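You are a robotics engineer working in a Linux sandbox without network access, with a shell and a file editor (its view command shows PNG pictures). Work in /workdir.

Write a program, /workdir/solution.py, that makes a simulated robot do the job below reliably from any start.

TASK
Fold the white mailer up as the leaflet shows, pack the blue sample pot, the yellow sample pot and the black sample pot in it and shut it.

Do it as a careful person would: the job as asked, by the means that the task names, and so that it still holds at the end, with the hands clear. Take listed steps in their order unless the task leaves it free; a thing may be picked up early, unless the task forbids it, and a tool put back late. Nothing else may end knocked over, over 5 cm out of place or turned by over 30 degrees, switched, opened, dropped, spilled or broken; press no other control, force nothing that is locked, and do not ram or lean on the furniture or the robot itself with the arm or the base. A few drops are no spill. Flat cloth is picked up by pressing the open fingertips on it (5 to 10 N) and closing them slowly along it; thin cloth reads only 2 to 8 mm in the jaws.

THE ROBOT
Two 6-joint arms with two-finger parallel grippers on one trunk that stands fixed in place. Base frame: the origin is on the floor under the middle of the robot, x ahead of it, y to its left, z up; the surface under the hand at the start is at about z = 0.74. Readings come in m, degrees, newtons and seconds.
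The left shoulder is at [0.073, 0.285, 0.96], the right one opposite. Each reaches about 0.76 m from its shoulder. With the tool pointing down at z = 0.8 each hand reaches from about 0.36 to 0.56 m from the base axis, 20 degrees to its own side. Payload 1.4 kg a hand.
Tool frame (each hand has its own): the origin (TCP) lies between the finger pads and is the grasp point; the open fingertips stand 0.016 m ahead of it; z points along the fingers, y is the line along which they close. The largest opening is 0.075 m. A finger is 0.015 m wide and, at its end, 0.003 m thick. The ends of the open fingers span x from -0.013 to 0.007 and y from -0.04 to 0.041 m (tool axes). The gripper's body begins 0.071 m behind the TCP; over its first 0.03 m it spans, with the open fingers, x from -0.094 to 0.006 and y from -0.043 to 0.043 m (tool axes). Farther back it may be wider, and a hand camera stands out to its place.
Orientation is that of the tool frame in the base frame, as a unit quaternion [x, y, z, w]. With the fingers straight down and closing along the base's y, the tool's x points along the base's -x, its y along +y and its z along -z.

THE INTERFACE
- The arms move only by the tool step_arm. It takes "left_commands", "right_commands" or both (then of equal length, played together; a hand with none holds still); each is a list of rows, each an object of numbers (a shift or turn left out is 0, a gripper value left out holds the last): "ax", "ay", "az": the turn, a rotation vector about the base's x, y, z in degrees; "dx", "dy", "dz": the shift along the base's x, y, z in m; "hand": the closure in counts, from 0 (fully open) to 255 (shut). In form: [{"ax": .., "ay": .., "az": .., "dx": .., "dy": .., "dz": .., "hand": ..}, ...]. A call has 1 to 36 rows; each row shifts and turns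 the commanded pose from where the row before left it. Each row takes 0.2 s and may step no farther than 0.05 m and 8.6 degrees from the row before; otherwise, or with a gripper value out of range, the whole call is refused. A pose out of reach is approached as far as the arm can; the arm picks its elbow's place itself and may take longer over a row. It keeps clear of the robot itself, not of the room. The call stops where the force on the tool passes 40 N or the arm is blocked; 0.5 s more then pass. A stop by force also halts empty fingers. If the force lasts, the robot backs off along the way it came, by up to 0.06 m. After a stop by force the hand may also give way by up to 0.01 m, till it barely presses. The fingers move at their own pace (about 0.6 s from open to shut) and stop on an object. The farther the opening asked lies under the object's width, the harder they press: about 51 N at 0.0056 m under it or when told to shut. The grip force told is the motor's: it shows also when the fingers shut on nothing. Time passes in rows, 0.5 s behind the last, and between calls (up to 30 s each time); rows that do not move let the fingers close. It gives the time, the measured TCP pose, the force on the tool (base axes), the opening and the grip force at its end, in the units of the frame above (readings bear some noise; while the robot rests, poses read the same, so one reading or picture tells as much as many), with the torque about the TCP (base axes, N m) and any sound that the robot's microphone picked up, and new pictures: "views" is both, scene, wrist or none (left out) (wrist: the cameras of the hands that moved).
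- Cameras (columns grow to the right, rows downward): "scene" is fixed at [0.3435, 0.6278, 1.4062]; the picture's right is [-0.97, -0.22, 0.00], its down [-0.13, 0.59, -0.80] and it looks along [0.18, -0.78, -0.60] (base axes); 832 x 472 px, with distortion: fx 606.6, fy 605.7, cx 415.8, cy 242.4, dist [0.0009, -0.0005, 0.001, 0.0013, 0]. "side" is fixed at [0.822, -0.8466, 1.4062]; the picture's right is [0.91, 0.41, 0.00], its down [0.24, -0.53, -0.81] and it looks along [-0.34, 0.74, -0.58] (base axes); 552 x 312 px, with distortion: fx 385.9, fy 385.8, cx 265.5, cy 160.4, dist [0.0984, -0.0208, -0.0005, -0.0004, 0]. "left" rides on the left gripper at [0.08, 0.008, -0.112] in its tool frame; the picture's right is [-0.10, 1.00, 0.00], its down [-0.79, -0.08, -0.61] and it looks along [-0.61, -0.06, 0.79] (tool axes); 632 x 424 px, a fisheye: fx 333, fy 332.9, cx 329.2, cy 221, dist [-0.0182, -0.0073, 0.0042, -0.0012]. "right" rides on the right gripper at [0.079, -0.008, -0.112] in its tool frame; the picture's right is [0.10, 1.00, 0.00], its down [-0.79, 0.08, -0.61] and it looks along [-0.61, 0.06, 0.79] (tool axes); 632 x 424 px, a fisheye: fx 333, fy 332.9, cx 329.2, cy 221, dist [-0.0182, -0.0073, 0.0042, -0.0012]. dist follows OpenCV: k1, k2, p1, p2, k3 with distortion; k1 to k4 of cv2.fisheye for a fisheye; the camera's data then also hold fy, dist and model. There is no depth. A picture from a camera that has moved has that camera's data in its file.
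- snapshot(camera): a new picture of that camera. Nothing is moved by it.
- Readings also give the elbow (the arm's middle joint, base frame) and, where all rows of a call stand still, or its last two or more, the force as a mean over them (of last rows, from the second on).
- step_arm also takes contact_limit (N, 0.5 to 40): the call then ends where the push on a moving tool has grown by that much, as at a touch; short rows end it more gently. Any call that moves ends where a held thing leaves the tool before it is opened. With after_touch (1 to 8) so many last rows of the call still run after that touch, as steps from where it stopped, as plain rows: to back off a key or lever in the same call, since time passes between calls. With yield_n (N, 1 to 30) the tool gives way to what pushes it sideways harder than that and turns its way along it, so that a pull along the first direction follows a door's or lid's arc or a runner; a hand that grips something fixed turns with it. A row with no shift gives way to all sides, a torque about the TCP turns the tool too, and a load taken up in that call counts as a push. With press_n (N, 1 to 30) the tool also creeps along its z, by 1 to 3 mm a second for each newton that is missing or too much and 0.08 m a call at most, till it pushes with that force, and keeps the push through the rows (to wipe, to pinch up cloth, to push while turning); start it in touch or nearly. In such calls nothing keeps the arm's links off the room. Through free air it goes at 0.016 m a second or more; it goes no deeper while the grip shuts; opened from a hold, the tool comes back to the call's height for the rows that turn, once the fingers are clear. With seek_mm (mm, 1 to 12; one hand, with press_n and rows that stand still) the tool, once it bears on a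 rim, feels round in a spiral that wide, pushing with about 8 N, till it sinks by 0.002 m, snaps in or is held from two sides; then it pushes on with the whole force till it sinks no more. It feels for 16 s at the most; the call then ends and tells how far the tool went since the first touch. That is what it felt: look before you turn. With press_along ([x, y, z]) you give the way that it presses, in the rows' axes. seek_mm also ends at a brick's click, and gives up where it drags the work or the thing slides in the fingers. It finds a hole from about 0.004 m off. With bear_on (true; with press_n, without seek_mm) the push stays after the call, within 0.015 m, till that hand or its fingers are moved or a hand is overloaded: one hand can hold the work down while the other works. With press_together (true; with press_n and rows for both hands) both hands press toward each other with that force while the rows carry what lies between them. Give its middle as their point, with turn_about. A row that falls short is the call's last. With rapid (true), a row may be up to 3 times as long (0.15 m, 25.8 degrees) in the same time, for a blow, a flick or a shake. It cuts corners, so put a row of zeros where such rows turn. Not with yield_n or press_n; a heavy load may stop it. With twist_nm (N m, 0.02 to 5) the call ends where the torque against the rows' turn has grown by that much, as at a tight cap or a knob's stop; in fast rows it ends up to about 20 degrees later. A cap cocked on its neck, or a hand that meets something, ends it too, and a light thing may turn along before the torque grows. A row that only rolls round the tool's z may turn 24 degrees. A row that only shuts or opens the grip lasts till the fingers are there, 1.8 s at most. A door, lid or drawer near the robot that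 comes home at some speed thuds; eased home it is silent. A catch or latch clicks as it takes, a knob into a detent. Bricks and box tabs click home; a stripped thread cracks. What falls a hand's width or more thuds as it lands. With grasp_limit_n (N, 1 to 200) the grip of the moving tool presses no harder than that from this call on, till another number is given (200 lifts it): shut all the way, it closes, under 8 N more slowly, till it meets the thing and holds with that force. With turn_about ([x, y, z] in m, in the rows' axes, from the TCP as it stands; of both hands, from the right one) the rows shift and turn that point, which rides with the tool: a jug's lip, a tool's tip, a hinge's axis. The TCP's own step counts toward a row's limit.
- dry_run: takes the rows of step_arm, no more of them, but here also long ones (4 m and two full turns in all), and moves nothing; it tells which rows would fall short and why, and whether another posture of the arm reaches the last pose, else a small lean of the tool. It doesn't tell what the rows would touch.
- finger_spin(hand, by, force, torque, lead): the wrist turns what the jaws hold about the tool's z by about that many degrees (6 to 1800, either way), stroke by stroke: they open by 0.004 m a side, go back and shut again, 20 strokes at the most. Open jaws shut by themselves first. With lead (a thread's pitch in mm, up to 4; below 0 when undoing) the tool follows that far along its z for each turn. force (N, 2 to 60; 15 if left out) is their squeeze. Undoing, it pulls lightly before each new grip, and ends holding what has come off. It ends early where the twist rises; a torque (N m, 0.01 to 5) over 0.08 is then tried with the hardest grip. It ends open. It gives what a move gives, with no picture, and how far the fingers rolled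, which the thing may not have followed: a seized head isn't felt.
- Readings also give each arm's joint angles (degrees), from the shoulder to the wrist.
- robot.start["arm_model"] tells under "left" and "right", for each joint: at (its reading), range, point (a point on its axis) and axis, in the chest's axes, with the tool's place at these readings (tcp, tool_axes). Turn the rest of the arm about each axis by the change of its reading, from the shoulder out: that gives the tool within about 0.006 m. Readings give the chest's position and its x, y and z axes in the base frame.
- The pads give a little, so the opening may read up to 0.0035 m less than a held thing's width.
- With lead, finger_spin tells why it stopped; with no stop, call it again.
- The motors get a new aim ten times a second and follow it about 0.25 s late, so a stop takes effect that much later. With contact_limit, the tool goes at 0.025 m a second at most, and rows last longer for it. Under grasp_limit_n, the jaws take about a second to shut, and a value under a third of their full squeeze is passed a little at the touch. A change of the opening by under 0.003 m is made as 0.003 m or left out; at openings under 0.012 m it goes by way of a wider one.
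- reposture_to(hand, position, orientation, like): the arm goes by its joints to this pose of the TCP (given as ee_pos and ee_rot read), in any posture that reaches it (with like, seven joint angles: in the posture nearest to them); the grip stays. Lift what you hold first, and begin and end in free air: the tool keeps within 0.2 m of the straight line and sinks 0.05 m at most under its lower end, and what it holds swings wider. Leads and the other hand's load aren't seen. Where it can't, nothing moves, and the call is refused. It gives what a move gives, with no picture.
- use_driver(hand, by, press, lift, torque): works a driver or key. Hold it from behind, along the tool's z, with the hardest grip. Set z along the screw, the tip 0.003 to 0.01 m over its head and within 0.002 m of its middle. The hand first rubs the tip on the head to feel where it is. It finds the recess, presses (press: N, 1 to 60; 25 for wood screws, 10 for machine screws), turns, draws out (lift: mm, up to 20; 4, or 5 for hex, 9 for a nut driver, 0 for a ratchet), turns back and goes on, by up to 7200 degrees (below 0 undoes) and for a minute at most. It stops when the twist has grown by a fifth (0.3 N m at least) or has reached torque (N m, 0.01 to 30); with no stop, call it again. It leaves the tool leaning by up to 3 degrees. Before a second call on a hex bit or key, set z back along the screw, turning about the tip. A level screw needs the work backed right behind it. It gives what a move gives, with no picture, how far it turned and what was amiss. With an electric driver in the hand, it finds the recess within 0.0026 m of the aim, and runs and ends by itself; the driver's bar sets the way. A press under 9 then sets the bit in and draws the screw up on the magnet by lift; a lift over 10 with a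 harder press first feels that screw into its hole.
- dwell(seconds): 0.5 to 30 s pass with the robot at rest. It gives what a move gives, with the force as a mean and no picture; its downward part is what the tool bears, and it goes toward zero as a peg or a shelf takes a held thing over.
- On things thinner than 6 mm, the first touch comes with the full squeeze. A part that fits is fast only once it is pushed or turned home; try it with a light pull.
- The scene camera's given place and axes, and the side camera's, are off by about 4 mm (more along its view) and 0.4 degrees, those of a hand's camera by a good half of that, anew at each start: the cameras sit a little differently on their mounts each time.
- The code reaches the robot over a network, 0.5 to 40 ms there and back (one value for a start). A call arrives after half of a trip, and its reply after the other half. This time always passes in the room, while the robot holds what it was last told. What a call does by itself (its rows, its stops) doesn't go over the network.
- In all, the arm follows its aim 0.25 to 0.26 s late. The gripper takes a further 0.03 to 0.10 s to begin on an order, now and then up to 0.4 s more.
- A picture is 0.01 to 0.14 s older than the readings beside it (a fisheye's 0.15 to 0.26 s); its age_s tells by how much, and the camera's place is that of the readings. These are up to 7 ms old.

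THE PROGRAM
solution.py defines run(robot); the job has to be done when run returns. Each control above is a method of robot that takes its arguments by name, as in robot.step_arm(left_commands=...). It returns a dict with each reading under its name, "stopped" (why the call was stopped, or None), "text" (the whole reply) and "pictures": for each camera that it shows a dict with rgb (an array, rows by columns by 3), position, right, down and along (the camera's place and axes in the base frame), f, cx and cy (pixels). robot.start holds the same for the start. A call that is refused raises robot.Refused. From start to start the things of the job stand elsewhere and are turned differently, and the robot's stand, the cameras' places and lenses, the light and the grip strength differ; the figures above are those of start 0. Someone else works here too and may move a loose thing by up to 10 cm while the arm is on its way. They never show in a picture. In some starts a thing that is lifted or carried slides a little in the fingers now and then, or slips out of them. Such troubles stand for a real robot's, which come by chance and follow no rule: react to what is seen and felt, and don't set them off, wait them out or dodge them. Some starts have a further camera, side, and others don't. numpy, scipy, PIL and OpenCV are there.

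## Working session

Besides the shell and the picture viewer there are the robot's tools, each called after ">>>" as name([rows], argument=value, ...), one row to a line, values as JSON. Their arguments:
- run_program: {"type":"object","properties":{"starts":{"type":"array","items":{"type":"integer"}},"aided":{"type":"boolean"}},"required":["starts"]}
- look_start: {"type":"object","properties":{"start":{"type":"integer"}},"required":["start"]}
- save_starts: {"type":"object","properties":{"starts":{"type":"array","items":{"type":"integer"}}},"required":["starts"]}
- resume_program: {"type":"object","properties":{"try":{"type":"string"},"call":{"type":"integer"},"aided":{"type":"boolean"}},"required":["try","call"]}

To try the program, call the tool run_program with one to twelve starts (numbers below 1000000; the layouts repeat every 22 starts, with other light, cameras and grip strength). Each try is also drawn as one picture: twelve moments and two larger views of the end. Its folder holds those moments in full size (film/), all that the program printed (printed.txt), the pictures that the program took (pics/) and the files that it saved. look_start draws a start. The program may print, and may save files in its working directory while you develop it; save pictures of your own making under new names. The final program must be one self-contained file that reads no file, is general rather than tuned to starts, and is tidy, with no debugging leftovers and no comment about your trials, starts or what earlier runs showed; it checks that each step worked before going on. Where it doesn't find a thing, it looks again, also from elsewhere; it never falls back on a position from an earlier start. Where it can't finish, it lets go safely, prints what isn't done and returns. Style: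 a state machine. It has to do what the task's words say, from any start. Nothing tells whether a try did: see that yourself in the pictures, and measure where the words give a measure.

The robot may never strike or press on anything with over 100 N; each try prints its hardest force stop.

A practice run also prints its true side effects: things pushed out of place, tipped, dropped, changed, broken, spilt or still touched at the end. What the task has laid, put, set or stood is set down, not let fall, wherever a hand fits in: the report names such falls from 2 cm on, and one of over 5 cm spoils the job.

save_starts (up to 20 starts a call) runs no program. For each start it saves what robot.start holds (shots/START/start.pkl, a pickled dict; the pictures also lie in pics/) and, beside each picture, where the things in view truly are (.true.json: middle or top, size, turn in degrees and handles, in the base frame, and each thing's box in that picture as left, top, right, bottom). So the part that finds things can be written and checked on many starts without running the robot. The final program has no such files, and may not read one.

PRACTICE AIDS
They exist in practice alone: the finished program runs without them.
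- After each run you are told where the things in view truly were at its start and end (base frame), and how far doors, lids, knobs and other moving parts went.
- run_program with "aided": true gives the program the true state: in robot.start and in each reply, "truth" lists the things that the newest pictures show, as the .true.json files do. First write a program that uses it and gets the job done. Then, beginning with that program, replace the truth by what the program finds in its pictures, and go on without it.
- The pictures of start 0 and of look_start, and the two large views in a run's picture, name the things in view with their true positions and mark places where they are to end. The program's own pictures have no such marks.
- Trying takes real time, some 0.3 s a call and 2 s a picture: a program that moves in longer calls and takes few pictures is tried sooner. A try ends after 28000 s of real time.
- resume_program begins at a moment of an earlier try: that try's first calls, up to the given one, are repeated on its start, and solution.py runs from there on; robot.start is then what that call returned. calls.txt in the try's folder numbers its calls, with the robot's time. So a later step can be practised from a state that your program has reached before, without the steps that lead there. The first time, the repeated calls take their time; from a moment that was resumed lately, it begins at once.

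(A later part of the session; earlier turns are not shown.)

>>> run_program(starts=[132,133,134,135,136,137,138,139,140,141,142,143], aided=false)

```text
start 132: the program ran to its end; ended at 847 s after 451 calls; force stops 0; side effects: none; picture: runs/117_start132/film.png
truly, at the start (base frame, m): white mailer middle [0.417, -0.103, 0.741], turned 61.0 degrees; blue sample pot middle [0.444, 0.148, 0.752], turned -98.0 degrees; white mailer inside top [0.414, -0.101, 0.743], turned 61.0 degrees; yellow sample pot middle [0.41, -0.456, 0.752], turned -54.0 degrees; black sample pot middle [0.498, -0.32, 0.752], turned -34.0 degrees; white mailer lid middle [0.255, -0.015, 0.741], turned to -0.0 degrees (shut 90.0, open 0.0); white mailer right lid wing middle [0.305, 0.079, 0.741], turned to 0.0 degrees (shut 90.0, open 0.0); white mailer back wall middle [0.336, -0.058, 0.741], turned to -0.0 degrees (shut 90.0, open 0.0); white mailer tuck flap middle [0.178, 0.027, 0.741], turned to -0.0 degrees (shut 90.0, open 0.0); white mailer right back ear middle [0.393, 0.044, 0.741], turned to 0.0 degrees (shut 90.0, open 0.0); white mailer left lid wing middle [0.204, -0.107, 0.741], turned to 0.0 degrees (shut 90.0, open 0.0); white mailer left inner wall middle [0.325, -0.273, 0.741], turned to 0.0 degrees (shut 90.0, open 0.0); white mailer left back ear middle [0.281, -0.162, 0.741], turned to 0.0 degrees (shut 90.0, open 0.0); white mailer left wall top middle [0.341, -0.243, 0.741], turned to 0.0 degrees (shut 90.0, open 0.0); white mailer left outer wall middle [0.358, -0.213, 0.741], turned to 0.0 degrees (shut 90.0, open 0.0); white mailer right outer wall middle [0.477, 0.007, 0.741], turned to 0.0 degrees (shut 90.0, open 0.0)
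truly, at the end (base frame, m): white mailer middle [0.458, 0.056, 0.741], turned -91.0 degrees; blue sample pot middle [0.473, 0.085, 0.755], turned -74.0 degrees; white mailer inside top [0.462, 0.056, 0.743], turned -91.0 degrees; yellow sample pot middle [0.477, 0.026, 0.755], turned -30.0 degrees; black sample pot middle [0.432, 0.053, 0.755], turned -28.0 degrees; white mailer left wall top middle [0.459, 0.146, 0.805], turned to 80.6 degrees (shut 90.0, open 0.0); white mailer left front ear middle [0.424, 0.146, 0.772], turned to 89.5 degrees (shut 90.0, open 0.0); white mailer left outer wall middle [0.459, 0.149, 0.773], turned to 89.6 degrees (shut 90.0, open 0.0); white mailer left inner wall middle [0.459, 0.142, 0.775], turned to 98.7 degrees (shut 90.0, open 0.0); white mailer left lid wing middle [0.459, 0.132, 0.779], turned to 103.2 degrees (shut 90.0, open 0.0); white mailer left back ear middle [0.492, 0.146, 0.771], turned to 89.6 degrees (shut 90.0, open 0.0); white mailer front wall middle [0.396, 0.056, 0.773], turned to 89.2 degrees (shut 90.0, open 0.0); white mailer tuck flap middle [0.399, 0.056, 0.772], turned to 88.6 degrees (shut 90.0, open 0.0); white mailer lid middle [0.458, 0.056, 0.802], turned to 91.0 degrees (shut 90.0, open 0.0); white mailer right wall top middle [0.457, -0.034, 0.805], turned to 80.7 degrees (shut 90.0, open 0.0); white mailer right front ear middle [0.423, -0.034, 0.772], turned to 89.5 degrees (shut 90.0, open 0.0)
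truly, parts that move: white mailer lid turns from 90 (shut) to 0 (open) degrees: -0 at the start, -2.4 to 91 on the way, 91 at the end; white mailer right lid wing turns from 90 (shut) to 0 (open) degrees: 0 at the start, -1.2 to 172 on the way, 103.3 at the end; white mailer back wall turns from 90 (shut) to 0 (open) degrees: -0 at the start, -0.4 to 91.2 on the way, 91.2 at the end; white mailer tuck flap turns from 90 (shut) to 0 (open) degrees: -0 at the start, -0 to 115.2 on the way, 88.6 at the end; white mailer right back ear turns from 90 (shut) to 0 (open) degrees: 0 at the start, 0 to 153.8 on the way, 89.6 at the end; white mailer left lid wing turns from 90 (shut) to 0 (open) degrees: 0 at the start, 0 to 172 on the way, 103.2 at the end; white mailer left inner wall turns from 90 (shut) to 0 (open) degrees: 0 at the start, 0 to 105.2 on the way, 98.7 at the end; white mailer left back ear turns from 90 (shut) to 0 (open) degrees: 0 at the start, 0 to 153.7 on the way, 89.6 at the end
The mailer is folded, packed and shut.

start 133: the program ran to its end; ended at 877 s after 473 calls; force stops 0; side effects: none; picture: runs/117_start133/film.png
truly, at the start (base frame, m): white mailer middle [0.452, 0.123, 0.741], turned -71.0 degrees; blue sample pot middle [0.558, 0.372, 0.752], turned -11.0 degrees; white mailer inside top [0.456, 0.125, 0.743], turned -71.0 degrees; yellow sample pot middle [0.564, -0.135, 0.752], turned 113.0 degrees; black sample pot middle [0.472, -0.194, 0.752], turned -176.0 degrees; white mailer left front ear middle [0.326, 0.203, 0.741], turned to -0.0 degrees (shut 90.0, open 0.0); white mailer left outer wall middle [0.41, 0.241, 0.741], turned to 0.0 degrees (shut 90.0, open 0.0); white mailer left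 wall top middle [0.399, 0.274, 0.741], turned to 0.0 degrees (shut 90.0, open 0.0); white mailer left inner wall middle [0.387, 0.306, 0.741], turned to 0.0 degrees (shut 90.0, open 0.0); white mailer front wall middle [0.365, 0.092, 0.741], turned to 0.0 degrees (shut 90.0, open 0.0); white mailer left back ear middle [0.499, 0.264, 0.741], turned to 0.0 degrees (shut 90.0, open 0.0); white mailer back wall middle [0.54, 0.154, 0.741], turned to -0.0 degrees (shut 90.0, open 0.0); white mailer right front ear middle [0.405, -0.018, 0.741], turned to -0.0 degrees (shut 90.0, open 0.0); white mailer right outer wall middle [0.494, 0.005, 0.741], turned to 0.0 degrees (shut 90.0, open 0.0); white mailer left lid wing middle [0.592, 0.284, 0.741], turned to 0.0 degrees (shut 90.0, open 0.0); white mailer right wall top middle [0.505, -0.028, 0.741], turned to 0.0 degrees (shut 90.0, open 0.0)
truly, at the end (base frame, m): white mailer middle [0.447, 0.054, 0.741], turned -86.0 degrees; white mailer inside top [0.451, 0.054, 0.743], turned -86.0 degrees; yellow sample pot middle [0.465, 0.026, 0.755], turned 98.0 degrees; black sample pot middle [0.422, 0.052, 0.755], turned 176.0 degrees; white mailer left wall top middle [0.441, 0.144, 0.805], turned to 79.5 degrees (shut 90.0, open 0.0); white mailer left front ear middle [0.406, 0.141, 0.772], turned to 89.6 degrees (shut 90.0, open 0.0); white mailer left outer wall middle [0.44, 0.147, 0.773], turned to 89.7 degrees (shut 90.0, open 0.0); white mailer left inner wall middle [0.441, 0.14, 0.775], turned to 99.7 degrees (shut 90.0, open 0.0); white mailer left lid wing middle [0.442, 0.13, 0.779], turned to 103.2 degrees (shut 90.0, open 0.0); white mailer left back ear middle [0.474, 0.146, 0.771], turned to 89.6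 degrees (shut 90.0, open 0.0); white mailer front wall middle [0.386, 0.049, 0.773], turned to 89.2 degrees (shut 90.0, open 0.0); white mailer tuck flap middle [0.389, 0.049, 0.772], turned to 88.5 degrees (shut 90.0, open 0.0); white mailer lid middle [0.448, 0.054, 0.802], turned to 91.1 degrees (shut 90.0, open 0.0); white mailer right wall top middle [0.454, -0.036, 0.805], turned to 80.7 degrees (shut 90.0, open 0.0); white mailer right outer wall middle [0.455, -0.039, 0.773], turned to 89.6 degrees (shut 90.0, open 0.0); white mailer right inner wall middle [0.454, -0.032, 0.775], turned to 98.6 degrees (shut 90.0, open 0.0)
truly, parts that move: white mailer left front ear turns from 90 (shut) to 0 (open) degrees: -0 at the start, -24.8 to 151.1 on the way, 89.6 at the end; white mailer left outer wall turns from 90 (shut) to 0 (open) degrees: 0 at the start, -0.3 to 90.4 on the way, 89.7 at the end; white mailer left wall top turns from 90 (shut) to 0 (open) degrees: 0 at the start, -0.1 to 98.2 on the way, 79.5 at the end; white mailer left inner wall turns from 90 (shut) to 0 (open) degrees: 0 at the start, 0 to 110.1 on the way, 99.7 at the end; white mailer front wall turns from 90 (shut) to 0 (open) degrees: 0 at the start, -0.1 to 146.9 on the way, 89.2 at the end; white mailer left back ear turns from 90 (shut) to 0 (open) degrees: 0 at the start, 0 to 153.3 on the way, 89.6 at the end; white mailer back wall turns from 90 (shut) to 0 (open) degrees: -0 at the start, -0.5 to 91.2 on the way, 91.2 at the end; white mailer right front ear turns from 90 (shut) to 0 (open) degrees: -0 at the start, -24.8 to 147.1 on the way, 89.5 at the end
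pack_pots: the blue pot is not in the jaws
The mailer is folded, packed and shut.

start 134: the program ran to its end; ended at 937 s after 529 calls; force stops 0; side effects: none; picture: runs/117_start134/film.png
truly, at the start (base frame, m): white mailer middle [0.322, 0.065, 0.741], turned -87.0 degrees; blue sample pot middle [0.557, 0.288, 0.752], turned 170.0 degrees; white mailer inside top [0.326, 0.065, 0.743], turned -87.0 degrees; yellow sample pot middle [0.468, -0.166, 0.752], turned -47.0 degrees; black sample pot middle [0.586, -0.104, 0.752], turned 18.0 degrees; white mailer left outer wall middle [0.315, 0.189, 0.741], turned to 0.0 degrees (shut 90.0, open 0.0); white mailer left wall top middle [0.313, 0.224, 0.741], turned to 0.0 degrees (shut 90.0, open 0.0); white mailer left front ear middle [0.224, 0.177, 0.741], turned to -0.0 degrees (shut 90.0, open 0.0); white mailer left inner wall middle [0.311, 0.258, 0.741], turned to 0.0 degrees (shut 90.0, open 0.0); white mailer left back ear middle [0.407, 0.187, 0.741], turned to 0.0 degrees (shut 90.0, open 0.0); white mailer front wall middle [0.23, 0.059, 0.741], turned to 0.0 degrees (shut 90.0, open 0.0); white mailer back wall middle [0.415, 0.07, 0.741], turned to -0.0 degrees (shut 90.0, open 0.0); white mailer left lid wing middle [0.501, 0.18, 0.741], turned to 0.0 degrees (shut 90.0, open 0.0); white mailer right front ear middle [0.237, -0.058, 0.741], turned to -0.0 degrees (shut 90.0, open 0.0); white mailer right outer wall middle [0.329, -0.06, 0.741], turned to 0.0 degrees (shut 90.0, open 0.0); white mailer lid middle [0.506, 0.075, 0.741], turned to -0.0 degrees (shut 90.0, open 0.0)
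truly, at the end (base frame, m): white mailer middle [0.452, 0.063, 0.741], turned -82.0 degrees; blue sample pot middle [0.467, 0.098, 0.755], turned 180.0 degrees; white mailer inside top [0.456, 0.064, 0.743], turned -82.0 degrees; yellow sample pot middle [0.471, 0.038, 0.755], turned -57.0 degrees; black sample pot middle [0.426, 0.059, 0.755], turned 5.0 degrees; white mailer left wall top middle [0.439, 0.153, 0.805], turned to 82.8 degrees (shut 90.0, open 0.0); white mailer left front ear middle [0.405, 0.148, 0.772], turned to 89.5 degrees (shut 90.0, open 0.0); white mailer left outer wall middle [0.438, 0.156, 0.773], turned to 89.6 degrees (shut 90.0, open 0.0); white mailer left inner wall middle [0.439, 0.149, 0.774], turned to 96.5 degrees (shut 90.0, open 0.0); white mailer left lid wing middle [0.441, 0.139, 0.779], turned to 103.2 degrees (shut 90.0, open 0.0); white mailer left back ear middle [0.472, 0.157, 0.771], turned to 89.6 degrees (shut 90.0, open 0.0); white mailer lid middle [0.452, 0.063, 0.802], turned to 91.1 degrees (shut 90.0, open 0.0); white mailer front wall middle [0.39, 0.054, 0.773], turned to 89.2 degrees (shut 90.0, open 0.0); white mailer tuck flap middle [0.393, 0.055, 0.772], turned to 88.5 degrees (shut 90.0, open 0.0); white mailer right front ear middle [0.431, -0.031, 0.772], turned to 89.5 degrees (shut 90.0, open 0.0); white mailer right wall top middle [0.465, -0.026, 0.805], turned to 81.0 degrees (shut 90.0, open 0.0)
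truly, parts that move: white mailer left outer wall turns from 90 (shut) to 0 (open) degrees: 0 at the start, 0 to 90.4 on the way, 89.6 at the end; white mailer left wall top turns from 90 (shut) to 0 (open) degrees: 0 at the start, -0.2 to 98.2 on the way, 82.8 at the end; white mailer left front ear turns from 90 (shut) to 0 (open) degrees: -0 at the start, -23.8 to 151.5 on the way, 89.5 at the end; white mailer left inner wall turns from 90 (shut) to 0 (open) degrees: 0 at the start, 0 to 108.8 on the way, 96.5 at the end; white mailer left back ear turns from 90 (shut) to 0 (open) degrees: 0 at the start, 0 to 153.2 on the way, 89.6 at the end; white mailer front wall turns from 90 (shut) to 0 (open) degrees: 0 at the start, 0 to 146.6 on the way, 89.2 at the end; white mailer back wall turns from 90 (shut) to 0 (open) degrees: -0 at the start, -0.2 to 91.2 on the way, 91.2 at the end; white mailer left lid wing turns from 90 (shut) to 0 (open) degrees: 0 at the start, 0 to 172 on the way, 103.2 at the end
The mailer is folded, packed and shut.

start 135: the program ran to its end; ended at 860 s after 473 calls; force stops 0; side effects: none; picture: runs/117_start135/film.png
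truly, at the start (base frame, m): white mailer middle [0.448, -0.006, 0.741], turned -110.0 degrees; blue sample pot middle [0.449, 0.297, 0.752], turned 18.0 degrees; white mailer inside top [0.452, -0.007, 0.743], turned -110.0 degrees; yellow sample pot middle [0.303, -0.274, 0.752], turned -103.0 degrees; black sample pot middle [0.512, -0.209, 0.752], turned 41.0 degrees; white mailer front wall middle [0.361, 0.026, 0.741], turned to 0.0 degrees (shut 90.0, open 0.0); white mailer left front ear middle [0.403, 0.136, 0.741], turned to -0.0 degrees (shut 90.0, open 0.0); white mailer right front ear middle [0.322, -0.085, 0.741], turned to -0.0 degrees (shut 90.0, open 0.0); white mailer right inner wall middle [0.381, -0.188, 0.741], turned to 0.0 degrees (shut 90.0, open 0.0); white mailer right wall top middle [0.393, -0.156, 0.741], turned to 0.0 degrees (shut 90.0, open 0.0); white mailer left outer wall middle [0.491, 0.111, 0.741], turned to 0.0 degrees (shut 90.0, open 0.0); white mailer right outer wall middle [0.405, -0.123, 0.741], turned to 0.0 degrees (shut 90.0, open 0.0); white mailer left wall top middle [0.503, 0.144, 0.741], turned to 0.0 degrees (shut 90.0, open 0.0); white mailer left inner wall middle [0.515, 0.176, 0.741], turned to 0.0 degrees (shut 90.0, open 0.0); white mailer right back ear middle [0.494, -0.148, 0.741], turned to 0.0 degrees (shut 90.0, open 0.0); white mailer back wall middle [0.536, -0.038, 0.741], turned to -0.0 degrees (shut 90.0, open 0.0)
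truly, at the end (base frame, m): white mailer middle [0.459, 0.06, 0.741], turned -80.0 degrees; blue sample pot middle [0.47, 0.095, 0.755], turned 32.0 degrees; white mailer inside top [0.463, 0.06, 0.743], turned -80.0 degrees; yellow sample pot middle [0.479, 0.033, 0.755], turned -99.0 degrees; black sample pot middle [0.433, 0.053, 0.755], turned 41.0 degrees; white mailer left wall top middle [0.444, 0.149, 0.805], turned to 81.2 degrees (shut 90.0, open 0.0); white mailer left front ear middle [0.41, 0.143, 0.772], turned to 89.5 degrees (shut 90.0, open 0.0); white mailer left outer wall middle [0.444, 0.152, 0.773], turned to 89.6 degrees (shut 90.0, open 0.0); white mailer left inner wall middle [0.445, 0.145, 0.775], turned to 98.1 degrees (shut 90.0, open 0.0); white mailer left lid wing middle [0.447, 0.135, 0.779], turned to 103.2 degrees (shut 90.0, open 0.0); white mailer left back ear middle [0.477, 0.154, 0.771], turned to 89.6 degrees (shut 90.0, open 0.0); white mailer lid middle [0.46, 0.06, 0.802], turned to 91.0 degrees (shut 90.0, open 0.0); white mailer front wall middle [0.398, 0.049, 0.773], turned to 89.2 degrees (shut 90.0, open 0.0); white mailer tuck flap middle [0.401, 0.05, 0.772], turned to 88.6 degrees (shut 90.0, open 0.0); white mailer right front ear middle [0.44, -0.035, 0.772], turned to 89.5 degrees (shut 90.0, open 0.0); white mailer right wall top middle [0.474, -0.029, 0.805], turned to 80.0 degrees (shut 90.0, open 0.0)
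truly, parts that move: white mailer front wall turns from 90 (shut) to 0 (open) degrees: 0 at the start, 0 to 148.1 on the way, 89.2 at the end; white mailer left front ear turns from 90 (shut) to 0 (open) degrees: -0 at the start, -27.8 to 150.4 on the way, 89.5 at the end; white mailer right front ear turns from 90 (shut) to 0 (open) degrees: -0 at the start, -27.8 to 149.6 on the way, 89.5 at the end; white mailer right inner wall turns from 90 (shut) to 0 (open) degrees: 0 at the start, -0.1 to 111.1 on the way, 99.2 at the end; white mailer right wall top turns from 90 (shut) to 0 (open) degrees: 0 at the start, -0.1 to 98.1 on the way, 80 at the end; white mailer left outer wall turns from 90 (shut) to 0 (open) degrees: 0 at the start, 0 to 90.4 on the way, 89.6 at the end; white mailer right outer wall turns from 90 (shut) to 0 (open) degrees: 0 at the start, 0 to 90.4 on the way, 89.6 at the end; white mailer left wall top turns from 90 (shut) to 0 (open) degrees: 0 at the start, 0 to 98.1 on the way, 81.2 at the end
The mailer is folded, packed and shut.

start 136: the program ran to its end; ended at 851 s after 470 calls; force stops 0; side effects: none; picture: runs/117_start136/film.png
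truly, at the start (base frame, m): white mailer middle [0.427, -0.021, 0.741], turned -105.0 degrees; blue sample pot middle [0.575, 0.373, 0.752], turned 164.0 degrees; white mailer inside top [0.431, -0.022, 0.743], turned -105.0 degrees; yellow sample pot middle [0.455, -0.353, 0.752], turned 140.0 degrees; black sample pot middle [0.515, -0.263, 0.752], turned 137.0 degrees; white mailer left front ear middle [0.369, 0.116, 0.741], turned to -0.0 degrees (shut 90.0, open 0.0); white mailer front wall middle [0.338, 0.003, 0.741], turned to 0.0 degrees (shut 90.0, open 0.0); white mailer left outer wall middle [0.459, 0.1, 0.741], turned to 0.0 degrees (shut 90.0, open 0.0); white mailer left wall top middle [0.468, 0.133, 0.741], turned to 0.0 degrees (shut 90.0, open 0.0); white mailer left inner wall middle [0.477, 0.166, 0.741], turned to 0.0 degrees (shut 90.0, open 0.0); white mailer right front ear middle [0.308, -0.111, 0.741], turned to -0.0 degrees (shut 90.0, open 0.0); white mailer left back ear middle [0.546, 0.069, 0.741], turned to 0.0 degrees (shut 90.0, open 0.0); white mailer back wall middle [0.517, -0.045, 0.741], turned to -0.0 degrees (shut 90.0, open 0.0); white mailer right outer wall middle [0.395, -0.142, 0.741], turned to 0.0 degrees (shut 90.0, open 0.0); white mailer right wall top middle [0.386, -0.176, 0.741], turned to 0.0 degrees (shut 90.0, open 0.0); white mailer right back ear middle [0.486, -0.158, 0.741], turned to 0.0 degrees (shut 90.0, open 0.0)
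truly, at the end (base frame, m): white mailer middle [0.458, 0.058, 0.741], turned -81.0 degrees; white mailer inside top [0.461, 0.059, 0.743], turned -81.0 degrees; black sample pot middle [0.43, 0.052, 0.755], turned 135.0 degrees; white mailer left wall top middle [0.443, 0.147, 0.805], turned to 80.5 degrees (shut 90.0, open 0.0); white mailer left front ear middle [0.409, 0.142, 0.772], turned to 89.5 degrees (shut 90.0, open 0.0); white mailer left outer wall middle [0.443, 0.151, 0.773], turned to 89.6 degrees (shut 90.0, open 0.0); white mailer left inner wall middle [0.444, 0.144, 0.775], turned to 98.7 degrees (shut 90.0, open 0.0); white mailer left lid wing middle [0.446, 0.134, 0.779], turned to 103.2 degrees (shut 90.0, open 0.0); white mailer left back ear middle [0.476, 0.153, 0.771], turned to 89.6 degrees (shut 90.0, open 0.0); white mailer lid middle [0.458, 0.058, 0.802], turned to 91.0 degrees (shut 90.0, open 0.0); white mailer front wall middle [0.396, 0.049, 0.773], turned to 89.2 degrees (shut 90.0, open 0.0); white mailer tuck flap middle [0.399, 0.049, 0.772], turned to 88.6 degrees (shut 90.0, open 0.0); white mailer right wall top middle [0.472, -0.031, 0.805], turned to 80.5 degrees (shut 90.0, open 0.0); white mailer right outer wall middle [0.472, -0.034, 0.773], turned to 89.6 degrees (shut 90.0, open 0.0); white mailer back wall middle [0.518, 0.068, 0.773], turned to 91.2 degrees (shut 90.0, open 0.0); white mailer right inner wall middle [0.471, -0.027, 0.775], turned to 98.7 degrees (shut 90.0, open 0.0)
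truly, parts that move: white mailer left front ear turns from 90 (shut) to 0 (open) degrees: -0 at the start, -21.2 to 150.6 on the way, 89.5 at the end; white mailer front wall turns from 90 (shut) to 0 (open) degrees: 0 at the start, 0 to 145.7 on the way, 89.2 at the end; white mailer left outer wall turns from 90 (shut) to 0 (open) degrees: 0 at the start, 0 to 90.4 on the way, 89.6 at the end; white mailer left wall top turns from 90 (shut) to 0 (open) degrees: 0 at the start, 0 to 97.6 on the way, 80.5 at the end; white mailer left inner wall turns from 90 (shut) to 0 (open) degrees: 0 at the start, 0 to 103.2 on the way, 98.7 at the end; white mailer right front ear turns from 90 (shut) to 0 (open) degrees: -0 at the start, -21.2 to 147.4 on the way, 89.5 at the end; white mailer left back ear turns from 90 (shut) to 0 (open) degrees: 0 at the start, 0 to 153.6 on the way, 89.6 at the end; white mailer back wall turns from 90 (shut) to 0 (open) degrees: -0 at the start, -0.3 to 91.2 on the way, 91.2 at the end
pack_pots: the black pot is not in the jaws
The mailer is folded, packed and shut.

start 137: the program ran to its end; ended at 936 s after 516 calls; force stops 0; side effects: none; picture: runs/117_start137/film.png
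truly, at the start (base frame, m): white mailer middle [0.441, 0.146, 0.741], turned 99.0 degrees; blue sample pot middle [0.616, 0.36, 0.752], turned 132.0 degrees; white mailer inside top [0.437, 0.145, 0.743], turned 99.0 degrees; yellow sample pot middle [0.573, -0.091, 0.752], turned -118.0 degrees; black sample pot middle [0.513, -0.16, 0.752], turned 1.0 degrees; white mailer right back ear middle [0.332, 0.247, 0.741], turned to 0.0 degrees (shut 90.0, open 0.0); white mailer back wall middle [0.349, 0.131, 0.741], turned to -0.0 degrees (shut 90.0, open 0.0); white mailer right lid wing middle [0.242, 0.221, 0.741], turned to 0.0 degrees (shut 90.0, open 0.0); white mailer right outer wall middle [0.422, 0.269, 0.741], turned to 0.0 degrees (shut 90.0, open 0.0); white mailer right wall top middle [0.416, 0.303, 0.741], turned to 0.0 degrees (shut 90.0, open 0.0); white mailer lid middle [0.259, 0.117, 0.741], turned to -0.0 degrees (shut 90.0, open 0.0); white mailer right inner wall middle [0.411, 0.337, 0.741], turned to 0.0 degrees (shut 90.0, open 0.0); white mailer right front ear middle [0.513, 0.276, 0.741], turned to -0.0 degrees (shut 90.0, open 0.0); white mailer tuck flap middle [0.173, 0.103, 0.741], turned to -0.0 degrees (shut 90.0, open 0.0); white mailer front wall middle [0.533, 0.16, 0.741], turned to 0.0 degrees (shut 90.0, open 0.0); white mailer left back ear middle [0.369, 0.015, 0.741], turned to 0.0 degrees (shut 90.0, open 0.0)
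truly, at the end (base frame, m): white mailer middle [0.452, 0.046, 0.741], turned -80.0 degrees; blue sample pot middle [0.467, 0.078, 0.755], turned 138.0 degrees; white mailer inside top [0.456, 0.047, 0.743], turned -80.0 degrees; yellow sample pot middle [0.473, 0.023, 0.755], turned -128.0 degrees; black sample pot middle [0.421, 0.04, 0.755], turned -5.0 degrees; white mailer left wall top middle [0.436, 0.135, 0.805], turned to 80.5 degrees (shut 90.0, open 0.0); white mailer left front ear middle [0.402, 0.129, 0.772], turned to 89.5 degrees (shut 90.0, open 0.0); white mailer left outer wall middle [0.435, 0.138, 0.773], turned to 89.6 degrees (shut 90.0, open 0.0); white mailer left inner wall middle [0.437, 0.131, 0.775], turned to 98.8 degrees (shut 90.0, open 0.0); white mailer left lid wing middle [0.439, 0.122, 0.779], turned to 103.3 degrees (shut 90.0, open 0.0); white mailer left back ear middle [0.469, 0.141, 0.771], turned to 89.6 degrees (shut 90.0, open 0.0); white mailer lid middle [0.452, 0.046, 0.802], turned to 91.0 degrees (shut 90.0, open 0.0); white mailer front wall middle [0.391, 0.035, 0.773], turned to 89.2 degrees (shut 90.0, open 0.0); white mailer tuck flap middle [0.394, 0.036, 0.772], turned to 88.6 degrees (shut 90.0, open 0.0); white mailer right front ear middle [0.434, -0.048, 0.772], turned to 89.5 degrees (shut 90.0, open 0.0); white mailer right wall top middle [0.468, -0.042, 0.805], turned to 80.2 degrees (shut 90.0, open 0.0)
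truly, parts that move: white mailer right back ear turns from 90 (shut) to 0 (open) degrees: 0 at the start, 0 to 153.8 on the way, 89.6 at the end; white mailer back wall turns from 90 (shut) to 0 (open) degrees: -0 at the start, -0.2 to 91.2 on the way, 91.2 at the end; white mailer right lid wing turns from 90 (shut) to 0 (open) degrees: 0 at the start, -0.8 to 172 on the way, 103.3 at the end; white mailer right outer wall turns from 90 (shut) to 0 (open) degrees: 0 at the start, -0.1 to 90.4 on the way, 89.6 at the end; white mailer right wall top turns from 90 (shut) to 0 (open) degrees: 0 at the start, 0 to 98.6 on the way, 80.2 at the end; white mailer lid turns from 90 (shut) to 0 (open) degrees: -0 at the start, -1.3 to 91 on the way, 91 at the end; white mailer right inner wall turns from 90 (shut) to 0 (open) degrees: 0 at the start, 0 to 106.5 on the way, 99.1 at the end; white mailer right front ear turns from 90 (shut) to 0 (open) degrees: -0 at the start, -27.8 to 149.7 on the way, 89.5 at the end
clear_pots: the yellow pot is not in the jaws
The mailer is folded, packed and shut.

start 138: the program ran to its end; ended at 852 s after 461 calls; force stops 0; side effects: none; picture: runs/117_start138/film.png
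truly, at the start (base frame, m): white mailer middle [0.449, -0.068, 0.741], turned -14.0 degrees; blue sample pot middle [0.325, 0.289, 0.752], turned 78.0 degrees; white mailer inside top [0.45, -0.064, 0.743], turned -14.0 degrees; yellow sample pot middle [0.414, -0.277, 0.752], turned 77.0 degrees; black sample pot middle [0.347, -0.359, 0.752], turned -148.0 degrees; white mailer left inner wall middle [0.261, -0.02, 0.741], turned to 0.0 degrees (shut 90.0, open 0.0); white mailer left back ear middle [0.358, 0.05, 0.741], turned to 0.0 degrees (shut 90.0, open 0.0); white mailer left wall top middle [0.294, -0.029, 0.741], turned to 0.0 degrees (shut 90.0, open 0.0); white mailer left outer wall middle [0.328, -0.037, 0.741], turned to 0.0 degrees (shut 90.0, open 0.0); white mailer left lid wing middle [0.392, 0.138, 0.741], turned to 0.0 degrees (shut 90.0, open 0.0); white mailer left front ear middle [0.313, -0.128, 0.741], turned to -0.0 degrees (shut 90.0, open 0.0); white mailer back wall middle [0.472, 0.023, 0.741], turned to -0.0 degrees (shut 90.0, open 0.0); white mailer lid middle [0.494, 0.111, 0.741], turned to -0.0 degrees (shut 90.0, open 0.0); white mailer front wall middle [0.427, -0.158, 0.741], turned to 0.0 degrees (shut 90.0, open 0.0); white mailer tuck flap middle [0.515, 0.196, 0.741], turned to -0.0 degrees (shut 90.0, open 0.0); white mailer right front ear middle [0.541, -0.185, 0.741], turned to -0.0 degrees (shut 90.0, open 0.0)
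truly, at the end (base frame, m): white mailer middle [0.445, 0.043, 0.741], turned -79.0 degrees; blue sample pot middle [0.463, 0.074, 0.755], turned 92.0 degrees; yellow sample pot middle [0.475, 0.021, 0.755], turned 86.0 degrees; black sample pot middle [0.421, 0.04, 0.755], turned -132.0 degrees; white mailer left wall top middle [0.429, 0.132, 0.805], turned to 80.7 degrees (shut 90.0, open 0.0); white mailer left front ear middle [0.395, 0.125, 0.772], turned to 89.5 degrees (shut 90.0, open 0.0); white mailer left outer wall middle [0.428, 0.135, 0.773], turned to 89.6 degrees (shut 90.0, open 0.0); white mailer left inner wall middle [0.429, 0.128, 0.775], turned to 98.5 degrees (shut 90.0, open 0.0); white mailer left lid wing middle [0.431, 0.118, 0.779], turned to 103.3 degrees (shut 90.0, open 0.0); white mailer left back ear middle [0.461, 0.138, 0.771], turned to 89.6 degrees (shut 90.0, open 0.0); white mailer lid middle [0.445, 0.043, 0.802], turned to 91.0 degrees (shut 90.0, open 0.0); white mailer front wall middle [0.384, 0.032, 0.773], turned to 89.2 degrees (shut 90.0, open 0.0); white mailer tuck flap middle [0.387, 0.032, 0.772], turned to 88.6 degrees (shut 90.0, open 0.0); white mailer right front ear middle [0.428, -0.052, 0.772], turned to 89.5 degrees (shut 90.0, open 0.0); white mailer right wall top middle [0.462, -0.046, 0.805], turned to 80.1 degrees (shut 90.0, open 0.0); white mailer back wall middle [0.505, 0.054, 0.773], turned to 91.2 degrees (shut 90.0, open 0.0)
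truly, parts that move: white mailer left inner wall turns from 90 (shut) to 0 (open) degrees: 0 at the start, -0.1 to 109.8 on the way, 98.5 at the end; white mailer left back ear turns from 90 (shut) to 0 (open) degrees: 0 at the start, 0 to 153.9 on the way, 89.6 at the end; white mailer left wall top turns from 90 (shut) to 0 (open) degrees: 0 at the start, -0.1 to 98.1 on the way, 80.7 at the end; white mailer left outer wall turns from 90 (shut) to 0 (open) degrees: 0 at the start, 0 to 90.4 on the way, 89.6 at the end; white mailer left lid wing turns from 90 (shut) to 0 (open) degrees: 0 at the start, 0 to 172 on the way, 103.3 at the end; white mailer left front ear turns from 90 (shut) to 0 (open) degrees: -0 at the start, -28.9 to 150.1 on the way, 89.5 at the end; white mailer back wall turns from 90 (shut) to 0 (open) degrees: -0 at the start, -0.5 to 91.2 on the way, 91.2 at the end; white mailer lid turns from 90 (shut) to 0 (open) degrees: -0 at the start, -0.6 to 91 on the way, 91 at the end
The mailer is folded, packed and shut.

start 139: the program ran to its end; ended at 862 s after 466 calls; force stops 0; side effects: none; picture: runs/117_start139/film.png
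truly, at the start (base frame, m): white mailer middle [0.431, 0.142, 0.741], turned -103.0 degrees; blue sample pot middle [0.529, 0.452, 0.752], turned 55.0 degrees; white mailer inside top [0.435, 0.141, 0.743], turned -103.0 degrees; yellow sample pot middle [0.501, -0.094, 0.752], turned 172.0 degrees; black sample pot middle [0.678, -0.238, 0.752], turned -1.0 degrees; white mailer front wall middle [0.341, 0.163, 0.741], turned to 0.0 degrees (shut 90.0, open 0.0); white mailer left front ear middle [0.369, 0.277, 0.741], turned to -0.0 degrees (shut 90.0, open 0.0); white mailer left outer wall middle [0.46, 0.263, 0.741], turned to 0.0 degrees (shut 90.0, open 0.0); white mailer right front ear middle [0.315, 0.049, 0.741], turned to -0.0 degrees (shut 90.0, open 0.0); white mailer left wall top middle [0.468, 0.297, 0.741], turned to 0.0 degrees (shut 90.0, open 0.0); white mailer right outer wall middle [0.402, 0.02, 0.741], turned to 0.0 degrees (shut 90.0, open 0.0); white mailer left inner wall middle [0.476, 0.331, 0.741], turned to 0.0 degrees (shut 90.0, open 0.0); white mailer back wall middle [0.522, 0.12, 0.741], turned to -0.0 degrees (shut 90.0, open 0.0); white mailer right wall top middle [0.394, -0.014, 0.741], turned to 0.0 degrees (shut 90.0, open 0.0); white mailer left back ear middle [0.547, 0.235, 0.741], turned to 0.0 degrees (shut 90.0, open 0.0); white mailer right back ear middle [0.493, 0.006, 0.741], turned to 0.0 degrees (shut 90.0, open 0.0)
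truly, at the end (base frame, m): white mailer middle [0.455, 0.056, 0.741], turned -80.0 degrees; blue sample pot middle [0.469, 0.087, 0.755], turned 51.0 degrees; black sample pot middle [0.427, 0.048, 0.755], turned 4.0 degrees; white mailer left wall top middle [0.44, 0.145, 0.805], turned to 80.3 degrees (shut 90.0, open 0.0); white mailer left front ear middle [0.406, 0.139, 0.772], turned to 89.5 degrees (shut 90.0, open 0.0); white mailer left outer wall middle [0.439, 0.148, 0.773], turned to 89.6 degrees (shut 90.0, open 0.0); white mailer left inner wall middle [0.441, 0.141, 0.775], turned to 98.9 degrees (shut 90.0, open 0.0); white mailer left lid wing middle [0.443, 0.132, 0.779], turned to 103.2 degrees (shut 90.0, open 0.0); white mailer left back ear middle [0.473, 0.151, 0.771], turned to 89.6 degrees (shut 90.0, open 0.0); white mailer lid middle [0.456, 0.056, 0.802], turned to 91.0 degrees (shut 90.0, open 0.0); white mailer right front ear middle [0.437, -0.038, 0.772], turned to 89.5 degrees (shut 90.0, open 0.0); white mailer front wall middle [0.394, 0.046, 0.773], turned to 89.2 degrees (shut 90.0, open 0.0); white mailer tuck flap middle [0.397, 0.046, 0.772], turned to 88.6 degrees (shut 90.0, open 0.0); white mailer right wall top middle [0.471, -0.033, 0.805], turned to 82.3 degrees (shut 90.0, open 0.0); white mailer right outer wall middle [0.471, -0.036, 0.773], turned to 89.6 degrees (shut 90.0, open 0.0); white mailer right inner wall middle [0.47, -0.029, 0.774], turned to 97.0 degrees (shut 90.0, open 0.0)
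truly, parts that move: white mailer front wall turns from 90 (shut) to 0 (open) degrees: 0 at the start, 0 to 147.2 on the way, 89.2 at the end; white mailer left front ear turns from 90 (shut) to 0 (open) degrees: -0 at the start, -25.4 to 148.5 on the way, 89.5 at the end; white mailer left outer wall turns from 90 (shut) to 0 (open) degrees: 0 at the start, 0 to 90.4 on the way, 89.6 at the end; white mailer right front ear turns from 90 (shut) to 0 (open) degrees: -0 at the start, -25.4 to 149.1 on the way, 89.5 at the end; white mailer left wall top turns from 90 (shut) to 0 (open) degrees: 0 at the start, 0 to 98.2 on the way, 80.3 at the end; white mailer right outer wall turns from 90 (shut) to 0 (open) degrees: 0 at the start, -0.3 to 90.4 on the way, 89.6 at the end; white mailer left inner wall turns from 90 (shut) to 0 (open) degrees: 0 at the start, 0 to 106 on the way, 98.9 at the end; white mailer back wall turns from 90 (shut) to 0 (open) degrees: -0 at the start, -0.3 to 91.2 on the way, 91.2 at the end
The mailer is folded, packed and shut.

start 140: the program ran to its end; ended at 919 s after 519 calls; force stops 0; side effects: none; picture: runs/117_start140/film.png
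truly, at the start (base frame, m): white mailer middle [0.543, 0.158, 0.741], turned 87.0 degrees; blue sample pot middle [0.393, 0.35, 0.752], turned 178.0 degrees; white mailer inside top [0.539, 0.158, 0.743], turned 87.0 degrees; yellow sample pot middle [0.659, -0.275, 0.752], turned 172.0 degrees; black sample pot middle [0.451, -0.215, 0.752], turned -127.0 degrees; white mailer lid middle [0.358, 0.167, 0.741], turned to -0.0 degrees (shut 90.0, open 0.0); white mailer right lid wing middle [0.362, 0.272, 0.741], turned to 0.0 degrees (shut 90.0, open 0.0); white mailer tuck flap middle [0.271, 0.171, 0.741], turned to -0.0 degrees (shut 90.0, open 0.0); white mailer back wall middle [0.449, 0.163, 0.741], turned to -0.0 degrees (shut 90.0, open 0.0); white mailer right back ear middle [0.456, 0.28, 0.741], turned to 0.0 degrees (shut 90.0, open 0.0); white mailer left lid wing middle [0.353, 0.061, 0.741], turned to 0.0 degrees (shut 90.0, open 0.0); white mailer left back ear middle [0.446, 0.045, 0.741], turned to 0.0 degrees (shut 90.0, open 0.0); white mailer right outer wall middle [0.548, 0.283, 0.741], turned to 0.0 degrees (shut 90.0, open 0.0); white mailer right wall top middle [0.55, 0.318, 0.741], turned to 0.0 degrees (shut 90.0, open 0.0); white mailer right inner wall middle [0.551, 0.352, 0.741], turned to 0.0 degrees (shut 90.0, open 0.0); white mailer left outer wall middle [0.537, 0.033, 0.741], turned to 0.0 degrees (shut 90.0, open 0.0)
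truly, at the end (base frame, m): white mailer middle [0.446, 0.056, 0.741], turned -81.0 degrees; blue sample pot middle [0.46, 0.088, 0.755], turned -178.0 degrees; white mailer inside top [0.45, 0.056, 0.743], turned -81.0 degrees; yellow sample pot middle [0.464, 0.028, 0.755], turned 176.0 degrees; black sample pot middle [0.42, 0.048, 0.755], turned -141.0 degrees; white mailer left wall top middle [0.432, 0.145, 0.805], turned to 84.1 degrees (shut 90.0, open 0.0); white mailer left front ear middle [0.398, 0.139, 0.772], turned to 89.5 degrees (shut 90.0, open 0.0); white mailer left outer wall middle [0.432, 0.148, 0.773], turned to 89.6 degrees (shut 90.0, open 0.0); white mailer left inner wall middle [0.433, 0.141, 0.774], turned to 95.2 degrees (shut 90.0, open 0.0); white mailer left lid wing middle [0.434, 0.131, 0.779], turned to 103.2 degrees (shut 90.0, open 0.0); white mailer left back ear middle [0.465, 0.15, 0.771], turned to 89.6 degrees (shut 90.0, open 0.0); white mailer right front ear middle [0.427, -0.039, 0.772], turned to 89.5 degrees (shut 90.0, open 0.0); white mailer lid middle [0.447, 0.056, 0.802], turned to 91.0 degrees (shut 90.0, open 0.0); white mailer front wall middle [0.385, 0.046, 0.773], turned to 89.2 degrees (shut 90.0, open 0.0); white mailer tuck flap middle [0.388, 0.046, 0.772], turned to 88.6 degrees (shut 90.0, open 0.0); white mailer right wall top middle [0.461, -0.033, 0.805], turned to 80.8 degrees (shut 90.0, open 0.0)
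truly, parts that move: white mailer lid turns from 90 (shut) to 0 (open) degrees: -0 at the start, -2.3 to 91.1 on the way, 91 at the end; white mailer right lid wing turns from 90 (shut) to 0 (open) degrees: 0 at the start, 0 to 172 on the way, 103.3 at the end; white mailer tuck flap turns from 90 (shut) to 0 (open) degrees: -0 at the start, -0 to 115.2 on the way, 88.6 at the end; white mailer back wall turns from 90 (shut) to 0 (open) degrees: -0 at the start, -0.5 to 91.2 on the way, 91.2 at the end; white mailer right back ear turns from 90 (shut) to 0 (open) degrees: 0 at the start, 0 to 153.1 on the way, 89.6 at the end; white mailer left lid wing turns from 90 (shut) to 0 (open) degrees: 0 at the start, -1.1 to 172 on the way, 103.2 at the end; white mailer left back ear turns from 90 (shut) to 0 (open) degrees: 0 at the start, 0 to 154.2 on the way, 89.6 at the end; white mailer right outer wall turns from 90 (shut) to 0 (open) degrees: 0 at the start, 0 to 90.4 on the way, 89.6 at the end
The mailer is folded, packed and shut.

start 141: the program ran to its end; ended at 916 s after 477 calls; force stops 0; side effects: none; picture: runs/117_start141/film.png
truly, at the start (base frame, m): white mailer middle [0.367, -0.077, 0.741], turned -57.0 degrees; blue sample pot middle [0.37, 0.309, 0.752], turned -81.0 degrees; white mailer inside top [0.37, -0.074, 0.743], turned -57.0 degrees; yellow sample pot middle [0.583, -0.261, 0.752], turned -25.0 degrees; black sample pot middle [0.548, -0.378, 0.752], turned 2.0 degrees; white mailer left wall top middle [0.279, 0.057, 0.741], turned to 0.0 degrees (shut 90.0, open 0.0); white mailer left outer wall middle [0.298, 0.028, 0.741], turned to 0.0 degrees (shut 90.0, open 0.0); white mailer left inner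 wall middle [0.26, 0.086, 0.741], turned to 0.0 degrees (shut 90.0, open 0.0); white mailer left front ear middle [0.226, -0.029, 0.741], turned to -0.0 degrees (shut 90.0, open 0.0); white mailer left back ear middle [0.379, 0.072, 0.741], turned to 0.0 degrees (shut 90.0, open 0.0); white mailer right front ear middle [0.355, -0.225, 0.741], turned to -0.0 degrees (shut 90.0, open 0.0); white mailer front wall middle [0.29, -0.128, 0.741], turned to 0.0 degrees (shut 90.0, open 0.0); white mailer back wall middle [0.445, -0.025, 0.741], turned to -0.0 degrees (shut 90.0, open 0.0); white mailer right outer wall middle [0.436, -0.181, 0.741], turned to 0.0 degrees (shut 90.0, open 0.0); white mailer right wall top middle [0.455, -0.21, 0.741], turned to 0.0 degrees (shut 90.0, open 0.0); white mailer left lid wing middle [0.464, 0.113, 0.741], turned to 0.0 degrees (shut 90.0, open 0.0)
truly, at the end (base frame, m): white mailer middle [0.449, 0.046, 0.741], turned -80.0 degrees; blue sample pot middle [0.404, 0.083, 0.755], turned -31.0 degrees; white mailer inside top [0.453, 0.047, 0.743], turned -80.0 degrees; yellow sample pot middle [0.418, -0.004, 0.755], turned -68.0 degrees; black sample pot middle [0.411, 0.039, 0.755], turned 23.0 degrees; white mailer left wall top middle [0.434, 0.135, 0.805], turned to 81.2 degrees (shut 90.0, open 0.0); white mailer left front ear middle [0.4, 0.129, 0.772], turned to 89.5 degrees (shut 90.0, open 0.0); white mailer left outer wall middle [0.433, 0.138, 0.773], turned to 89.6 degrees (shut 90.0, open 0.0); white mailer left lid wing middle [0.433, 0.121, 0.792], turned to 103.2 degrees (shut 90.0, open 0.0); white mailer left inner wall middle [0.434, 0.131, 0.775], turned to 98.1 degrees (shut 90.0, open 0.0); white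 mailer left back ear middle [0.467, 0.141, 0.771], turned to 89.6 degrees (shut 90.0, open 0.0); white mailer tuck flap middle [0.392, 0.036, 0.796], turned to 97.8 degrees (shut 90.0, open 0.0); white mailer lid middle [0.451, 0.046, 0.814], turned to 79.9 degrees (shut 90.0, open 0.0); white mailer front wall middle [0.388, 0.036, 0.773], turned to 89.1 degrees (shut 90.0, open 0.0); white mailer right wall top middle [0.464, -0.043, 0.805], turned to 80.5 degrees (shut 90.0, open 0.0); white mailer right outer wall middle [0.465, -0.046, 0.773], turned to 89.6 degrees (shut 90.0, open 0.0)
truly, parts that move: white mailer left wall top turns from 90 (shut) to 0 (open) degrees: 0 at the start, 0 to 98 on the way, 81.2 at the end; white mailer left outer wall turns from 90 (shut) to 0 (open) degrees: 0 at the start, 0 to 90.4 on the way, 89.6 at the end; white mailer left inner wall turns from 90 (shut) to 0 (open) degrees: 0 at the start, 0 to 110.2 on the way, 98.1 at the end; white mailer left front ear turns from 90 (shut) to 0 (open) degrees: -0 at the start, -22.3 to 150.7 on the way, 89.5 at the end; white mailer left back ear turns from 90 (shut) to 0 (open) degrees: 0 at the start, 0 to 153.1 on the way, 89.6 at the end; white mailer right front ear turns from 90 (shut) to 0 (open) degrees: -0 at the start, -22.3 to 150.1 on the way, 89.5 at the end; white mailer front wall turns from 90 (shut) to 0 (open) degrees: 0 at the start, 0 to 146.1 on the way, 89.1 at the end; white mailer back wall turns from 90 (shut) to 0 (open) degrees: -0 at the start, -0.1 to 91.2 on the way, 91.2 at the end
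The mailer is folded, packed and shut.

start 142: the program ran to its end; ended at 870 s after 465 calls; force stops 0; side effects: none; picture: runs/117_start142/film.png
truly, at the start (base frame, m): white mailer middle [0.412, -0.077, 0.741], turned -106.0 degrees; blue sample pot middle [0.348, 0.216, 0.752], turned -41.0 degrees; white mailer inside top [0.416, -0.078, 0.743], turned -106.0 degrees; yellow sample pot middle [0.345, -0.417, 0.752], turned -160.0 degrees; black sample pot middle [0.464, -0.329, 0.752], turned -159.0 degrees; white mailer left front ear middle [0.357, 0.062, 0.741], turned to -0.0 degrees (shut 90.0, open 0.0); white mailer front wall middle [0.323, -0.051, 0.741], turned to 0.0 degrees (shut 90.0, open 0.0); white mailer left outer wall middle [0.447, 0.043, 0.741], turned to 0.0 degrees (shut 90.0, open 0.0); white mailer right inner wall middle [0.357, -0.263, 0.741], turned to 0.0 degrees (shut 90.0, open 0.0); white mailer right wall top middle [0.367, -0.23, 0.741], turned to 0.0 degrees (shut 90.0, open 0.0); white mailer left wall top middle [0.457, 0.077, 0.741], turned to 0.0 degrees (shut 90.0, open 0.0); white mailer right outer wall middle [0.377, -0.197, 0.741], turned to 0.0 degrees (shut 90.0, open 0.0); white mailer right front ear middle [0.291, -0.164, 0.741], turned to -0.0 degrees (shut 90.0, open 0.0); white mailer left inner wall middle [0.466, 0.109, 0.741], turned to 0.0 degrees (shut 90.0, open 0.0); white mailer right back ear middle [0.467, -0.215, 0.741], turned to 0.0 degrees (shut 90.0, open 0.0); white mailer left back ear middle [0.533, 0.01, 0.741], turned to 0.0 degrees (shut 90.0, open 0.0)
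truly, at the end (base frame, m): white mailer middle [0.448, 0.041, 0.741], turned -80.0 degrees; blue sample pot middle [0.463, 0.074, 0.755], turned -15.0 degrees; white mailer inside top [0.452, 0.042, 0.743], turned -80.0 degrees; yellow sample pot middle [0.472, 0.021, 0.755], turned -129.0 degrees; white mailer left wall top middle [0.433, 0.13, 0.805], turned to 80.2 degrees (shut 90.0, open 0.0); white mailer left front ear middle [0.399, 0.124, 0.772], turned to 89.5 degrees (shut 90.0, open 0.0); white mailer left outer wall middle [0.433, 0.134, 0.773], turned to 89.6 degrees (shut 90.0, open 0.0); white mailer left inner wall middle [0.434, 0.127, 0.775], turned to 99.0 degrees (shut 90.0, open 0.0); white mailer left lid wing middle [0.436, 0.117, 0.779], turned to 103.2 degrees (shut 90.0, open 0.0); white mailer left back ear middle [0.466, 0.136, 0.771], turned to 89.6 degrees (shut 90.0, open 0.0); white mailer lid middle [0.449, 0.041, 0.802], turned to 91.1 degrees (shut 90.0, open 0.0); white mailer front wall middle [0.387, 0.031, 0.773], turned to 89.2 degrees (shut 90.0, open 0.0); white mailer tuck flap middle [0.39, 0.032, 0.772], turned to 88.5 degrees (shut 90.0, open 0.0); white mailer right wall top middle [0.463, -0.048, 0.805], turned to 80.5 degrees (shut 90.0, open 0.0); white mailer back wall middle [0.508, 0.052, 0.773], turned to 91.1 degrees (shut 90.0, open 0.0); white mailer right outer wall middle [0.464, -0.051, 0.773], turned to 89.6 degrees (shut 90.0, open 0.0)
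truly, parts that move: white mailer left front ear turns from 90 (shut) to 0 (open) degrees: -0 at the start, -18.9 to 146.2 on the way, 89.5 at the end; white mailer front wall turns from 90 (shut) to 0 (open) degrees: 0 at the start, 0 to 144.8 on the way, 89.2 at the end; white mailer left outer wall turns from 90 (shut) to 0 (open) degrees: 0 at the start, 0 to 90.4 on the way, 89.6 at the end; white mailer right inner wall turns from 90 (shut) to 0 (open) degrees: 0 at the start, 0 to 109.5 on the way, 98.8 at the end; white mailer right wall top turns from 90 (shut) to 0 (open) degrees: 0 at the start, -0.1 to 98.2 on the way, 80.5 at the end; white mailer left wall top turns from 90 (shut) to 0 (open) degrees: 0 at the start, 0 to 95.6 on the way, 80.2 at the end; white mailer right outer wall turns from 90 (shut) to 0 (open) degrees: 0 at the start, 0 to 90.4 on the way, 89.6 at the end; white mailer right front ear turns from 90 (shut) to 0 (open) degrees: -0 at the start, -18.9 to 148.3 on the way, 89.5 at the end
The mailer is folded, packed and shut.

start 143: the program ran to its end; ended at 907 s after 501 calls; force stops 0; side effects: none; picture: runs/117_start143/film.png
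truly, at the start (base frame, m): white mailer middle [0.419, -0.021, 0.741], turned 11.0 degrees; blue sample pot middle [0.412, 0.362, 0.752], turned -56.0 degrees; white mailer inside top [0.418, -0.017, 0.743], turned 11.0 degrees; yellow sample pot middle [0.439, -0.28, 0.752], turned 80.0 degrees; black sample pot middle [0.346, -0.315, 0.752], turned -11.0 degrees; white mailer left back ear middle [0.286, 0.046, 0.741], turned to 0.0 degrees (shut 90.0, open 0.0); white mailer left lid wing middle [0.279, 0.14, 0.741], turned to 0.0 degrees (shut 90.0, open 0.0); white mailer back wall middle [0.401, 0.07, 0.741], turned to -0.0 degrees (shut 90.0, open 0.0); white mailer lid middle [0.383, 0.16, 0.741], turned to -0.0 degrees (shut 90.0, open 0.0); white mailer left outer wall middle [0.296, -0.045, 0.741], turned to 0.0 degrees (shut 90.0, open 0.0); white mailer left front ear middle [0.322, -0.134, 0.741], turned to -0.0 degrees (shut 90.0, open 0.0); white mailer left wall top middle [0.262, -0.052, 0.741], turned to 0.0 degrees (shut 90.0, open 0.0); white mailer front wall middle [0.437, -0.112, 0.741], turned to 0.0 degrees (shut 90.0, open 0.0); white mailer left inner wall middle [0.229, -0.059, 0.741], turned to 0.0 degrees (shut 90.0, open 0.0); white mailer tuck flap middle [0.366, 0.246, 0.741], turned to -0.0 degrees (shut 90.0, open 0.0); white mailer right lid wing middle [0.486, 0.181, 0.741], turned to 0.0 degrees (shut 90.0, open 0.0)
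truly, at the end (base frame, m): white mailer middle [0.458, 0.047, 0.741], turned -85.0 degrees; blue sample pot middle [0.476, 0.078, 0.755], turned -60.0 degrees; white mailer inside top [0.462, 0.047, 0.743], turned -85.0 degrees; yellow sample pot middle [0.481, 0.02, 0.755], turned 91.0 degrees; black sample pot middle [0.433, 0.044, 0.755], turned 1.0 degrees; white mailer left wall top middle [0.45, 0.137, 0.805], turned to 81.4 degrees (shut 90.0, open 0.0); white mailer left front ear middle [0.416, 0.134, 0.772], turned to 89.5 degrees (shut 90.0, open 0.0); white mailer left outer wall middle [0.45, 0.14, 0.773], turned to 89.6 degrees (shut 90.0, open 0.0); white mailer left inner wall middle [0.451, 0.133, 0.775], turned to 97.8 degrees (shut 90.0, open 0.0); white mailer left lid wing middle [0.452, 0.123, 0.779], turned to 103.2 degrees (shut 90.0, open 0.0); white mailer left back ear middle [0.484, 0.139, 0.771], turned to 89.6 degrees (shut 90.0, open 0.0); white mailer front wall middle [0.396, 0.042, 0.773], turned to 89.2 degrees (shut 90.0, open 0.0); white mailer tuck flap middle [0.399, 0.042, 0.772], turned to 88.6 degrees (shut 90.0, open 0.0); white mailer lid middle [0.458, 0.047, 0.802], turned to 91.0 degrees (shut 90.0, open 0.0); white mailer right front ear middle [0.431, -0.046, 0.772], turned to 89.6 degrees (shut 90.0, open 0.0); white mailer right wall top middle [0.465, -0.043, 0.805], turned to 79.4 degrees (shut 90.0, open 0.0)
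truly, parts that move: white mailer left back ear turns from 90 (shut) to 0 (open) degrees: 0 at the start, 0 to 153.8 on the way, 89.6 at the end; white mailer left lid wing turns from 90 (shut) to 0 (open) degrees: 0 at the start, 0 to 172 on the way, 103.2 at the end; white mailer back wall turns from 90 (shut) to 0 (open) degrees: -0 at the start, -0.4 to 91.2 on the way, 91.2 at the end; white mailer lid turns from 90 (shut) to 0 (open) degrees: -0 at the start, -2.1 to 91 on the way, 91 at the end; white mailer left outer wall turns from 90 (shut) to 0 (open) degrees: 0 at the start, 0 to 90.4 on the way, 89.6 at the end; white mailer left front ear turns from 90 (shut) to 0 (open) degrees: -0 at the start, -29.1 to 149.1 on the way, 89.5 at the end; white mailer left wall top turns from 90 (shut) to 0 (open) degrees: 0 at the start, 0 to 98.1 on the way, 81.4 at the end; white mailer front wall turns from 90 (shut) to 0 (open) degrees: 0 at the start, 0 to 148.8 on the way, 89.2 at the end
clear_pots: the pot slipped out
pack_pots: the yellow pot is not in the jaws
The mailer is folded, packed and shut.
```

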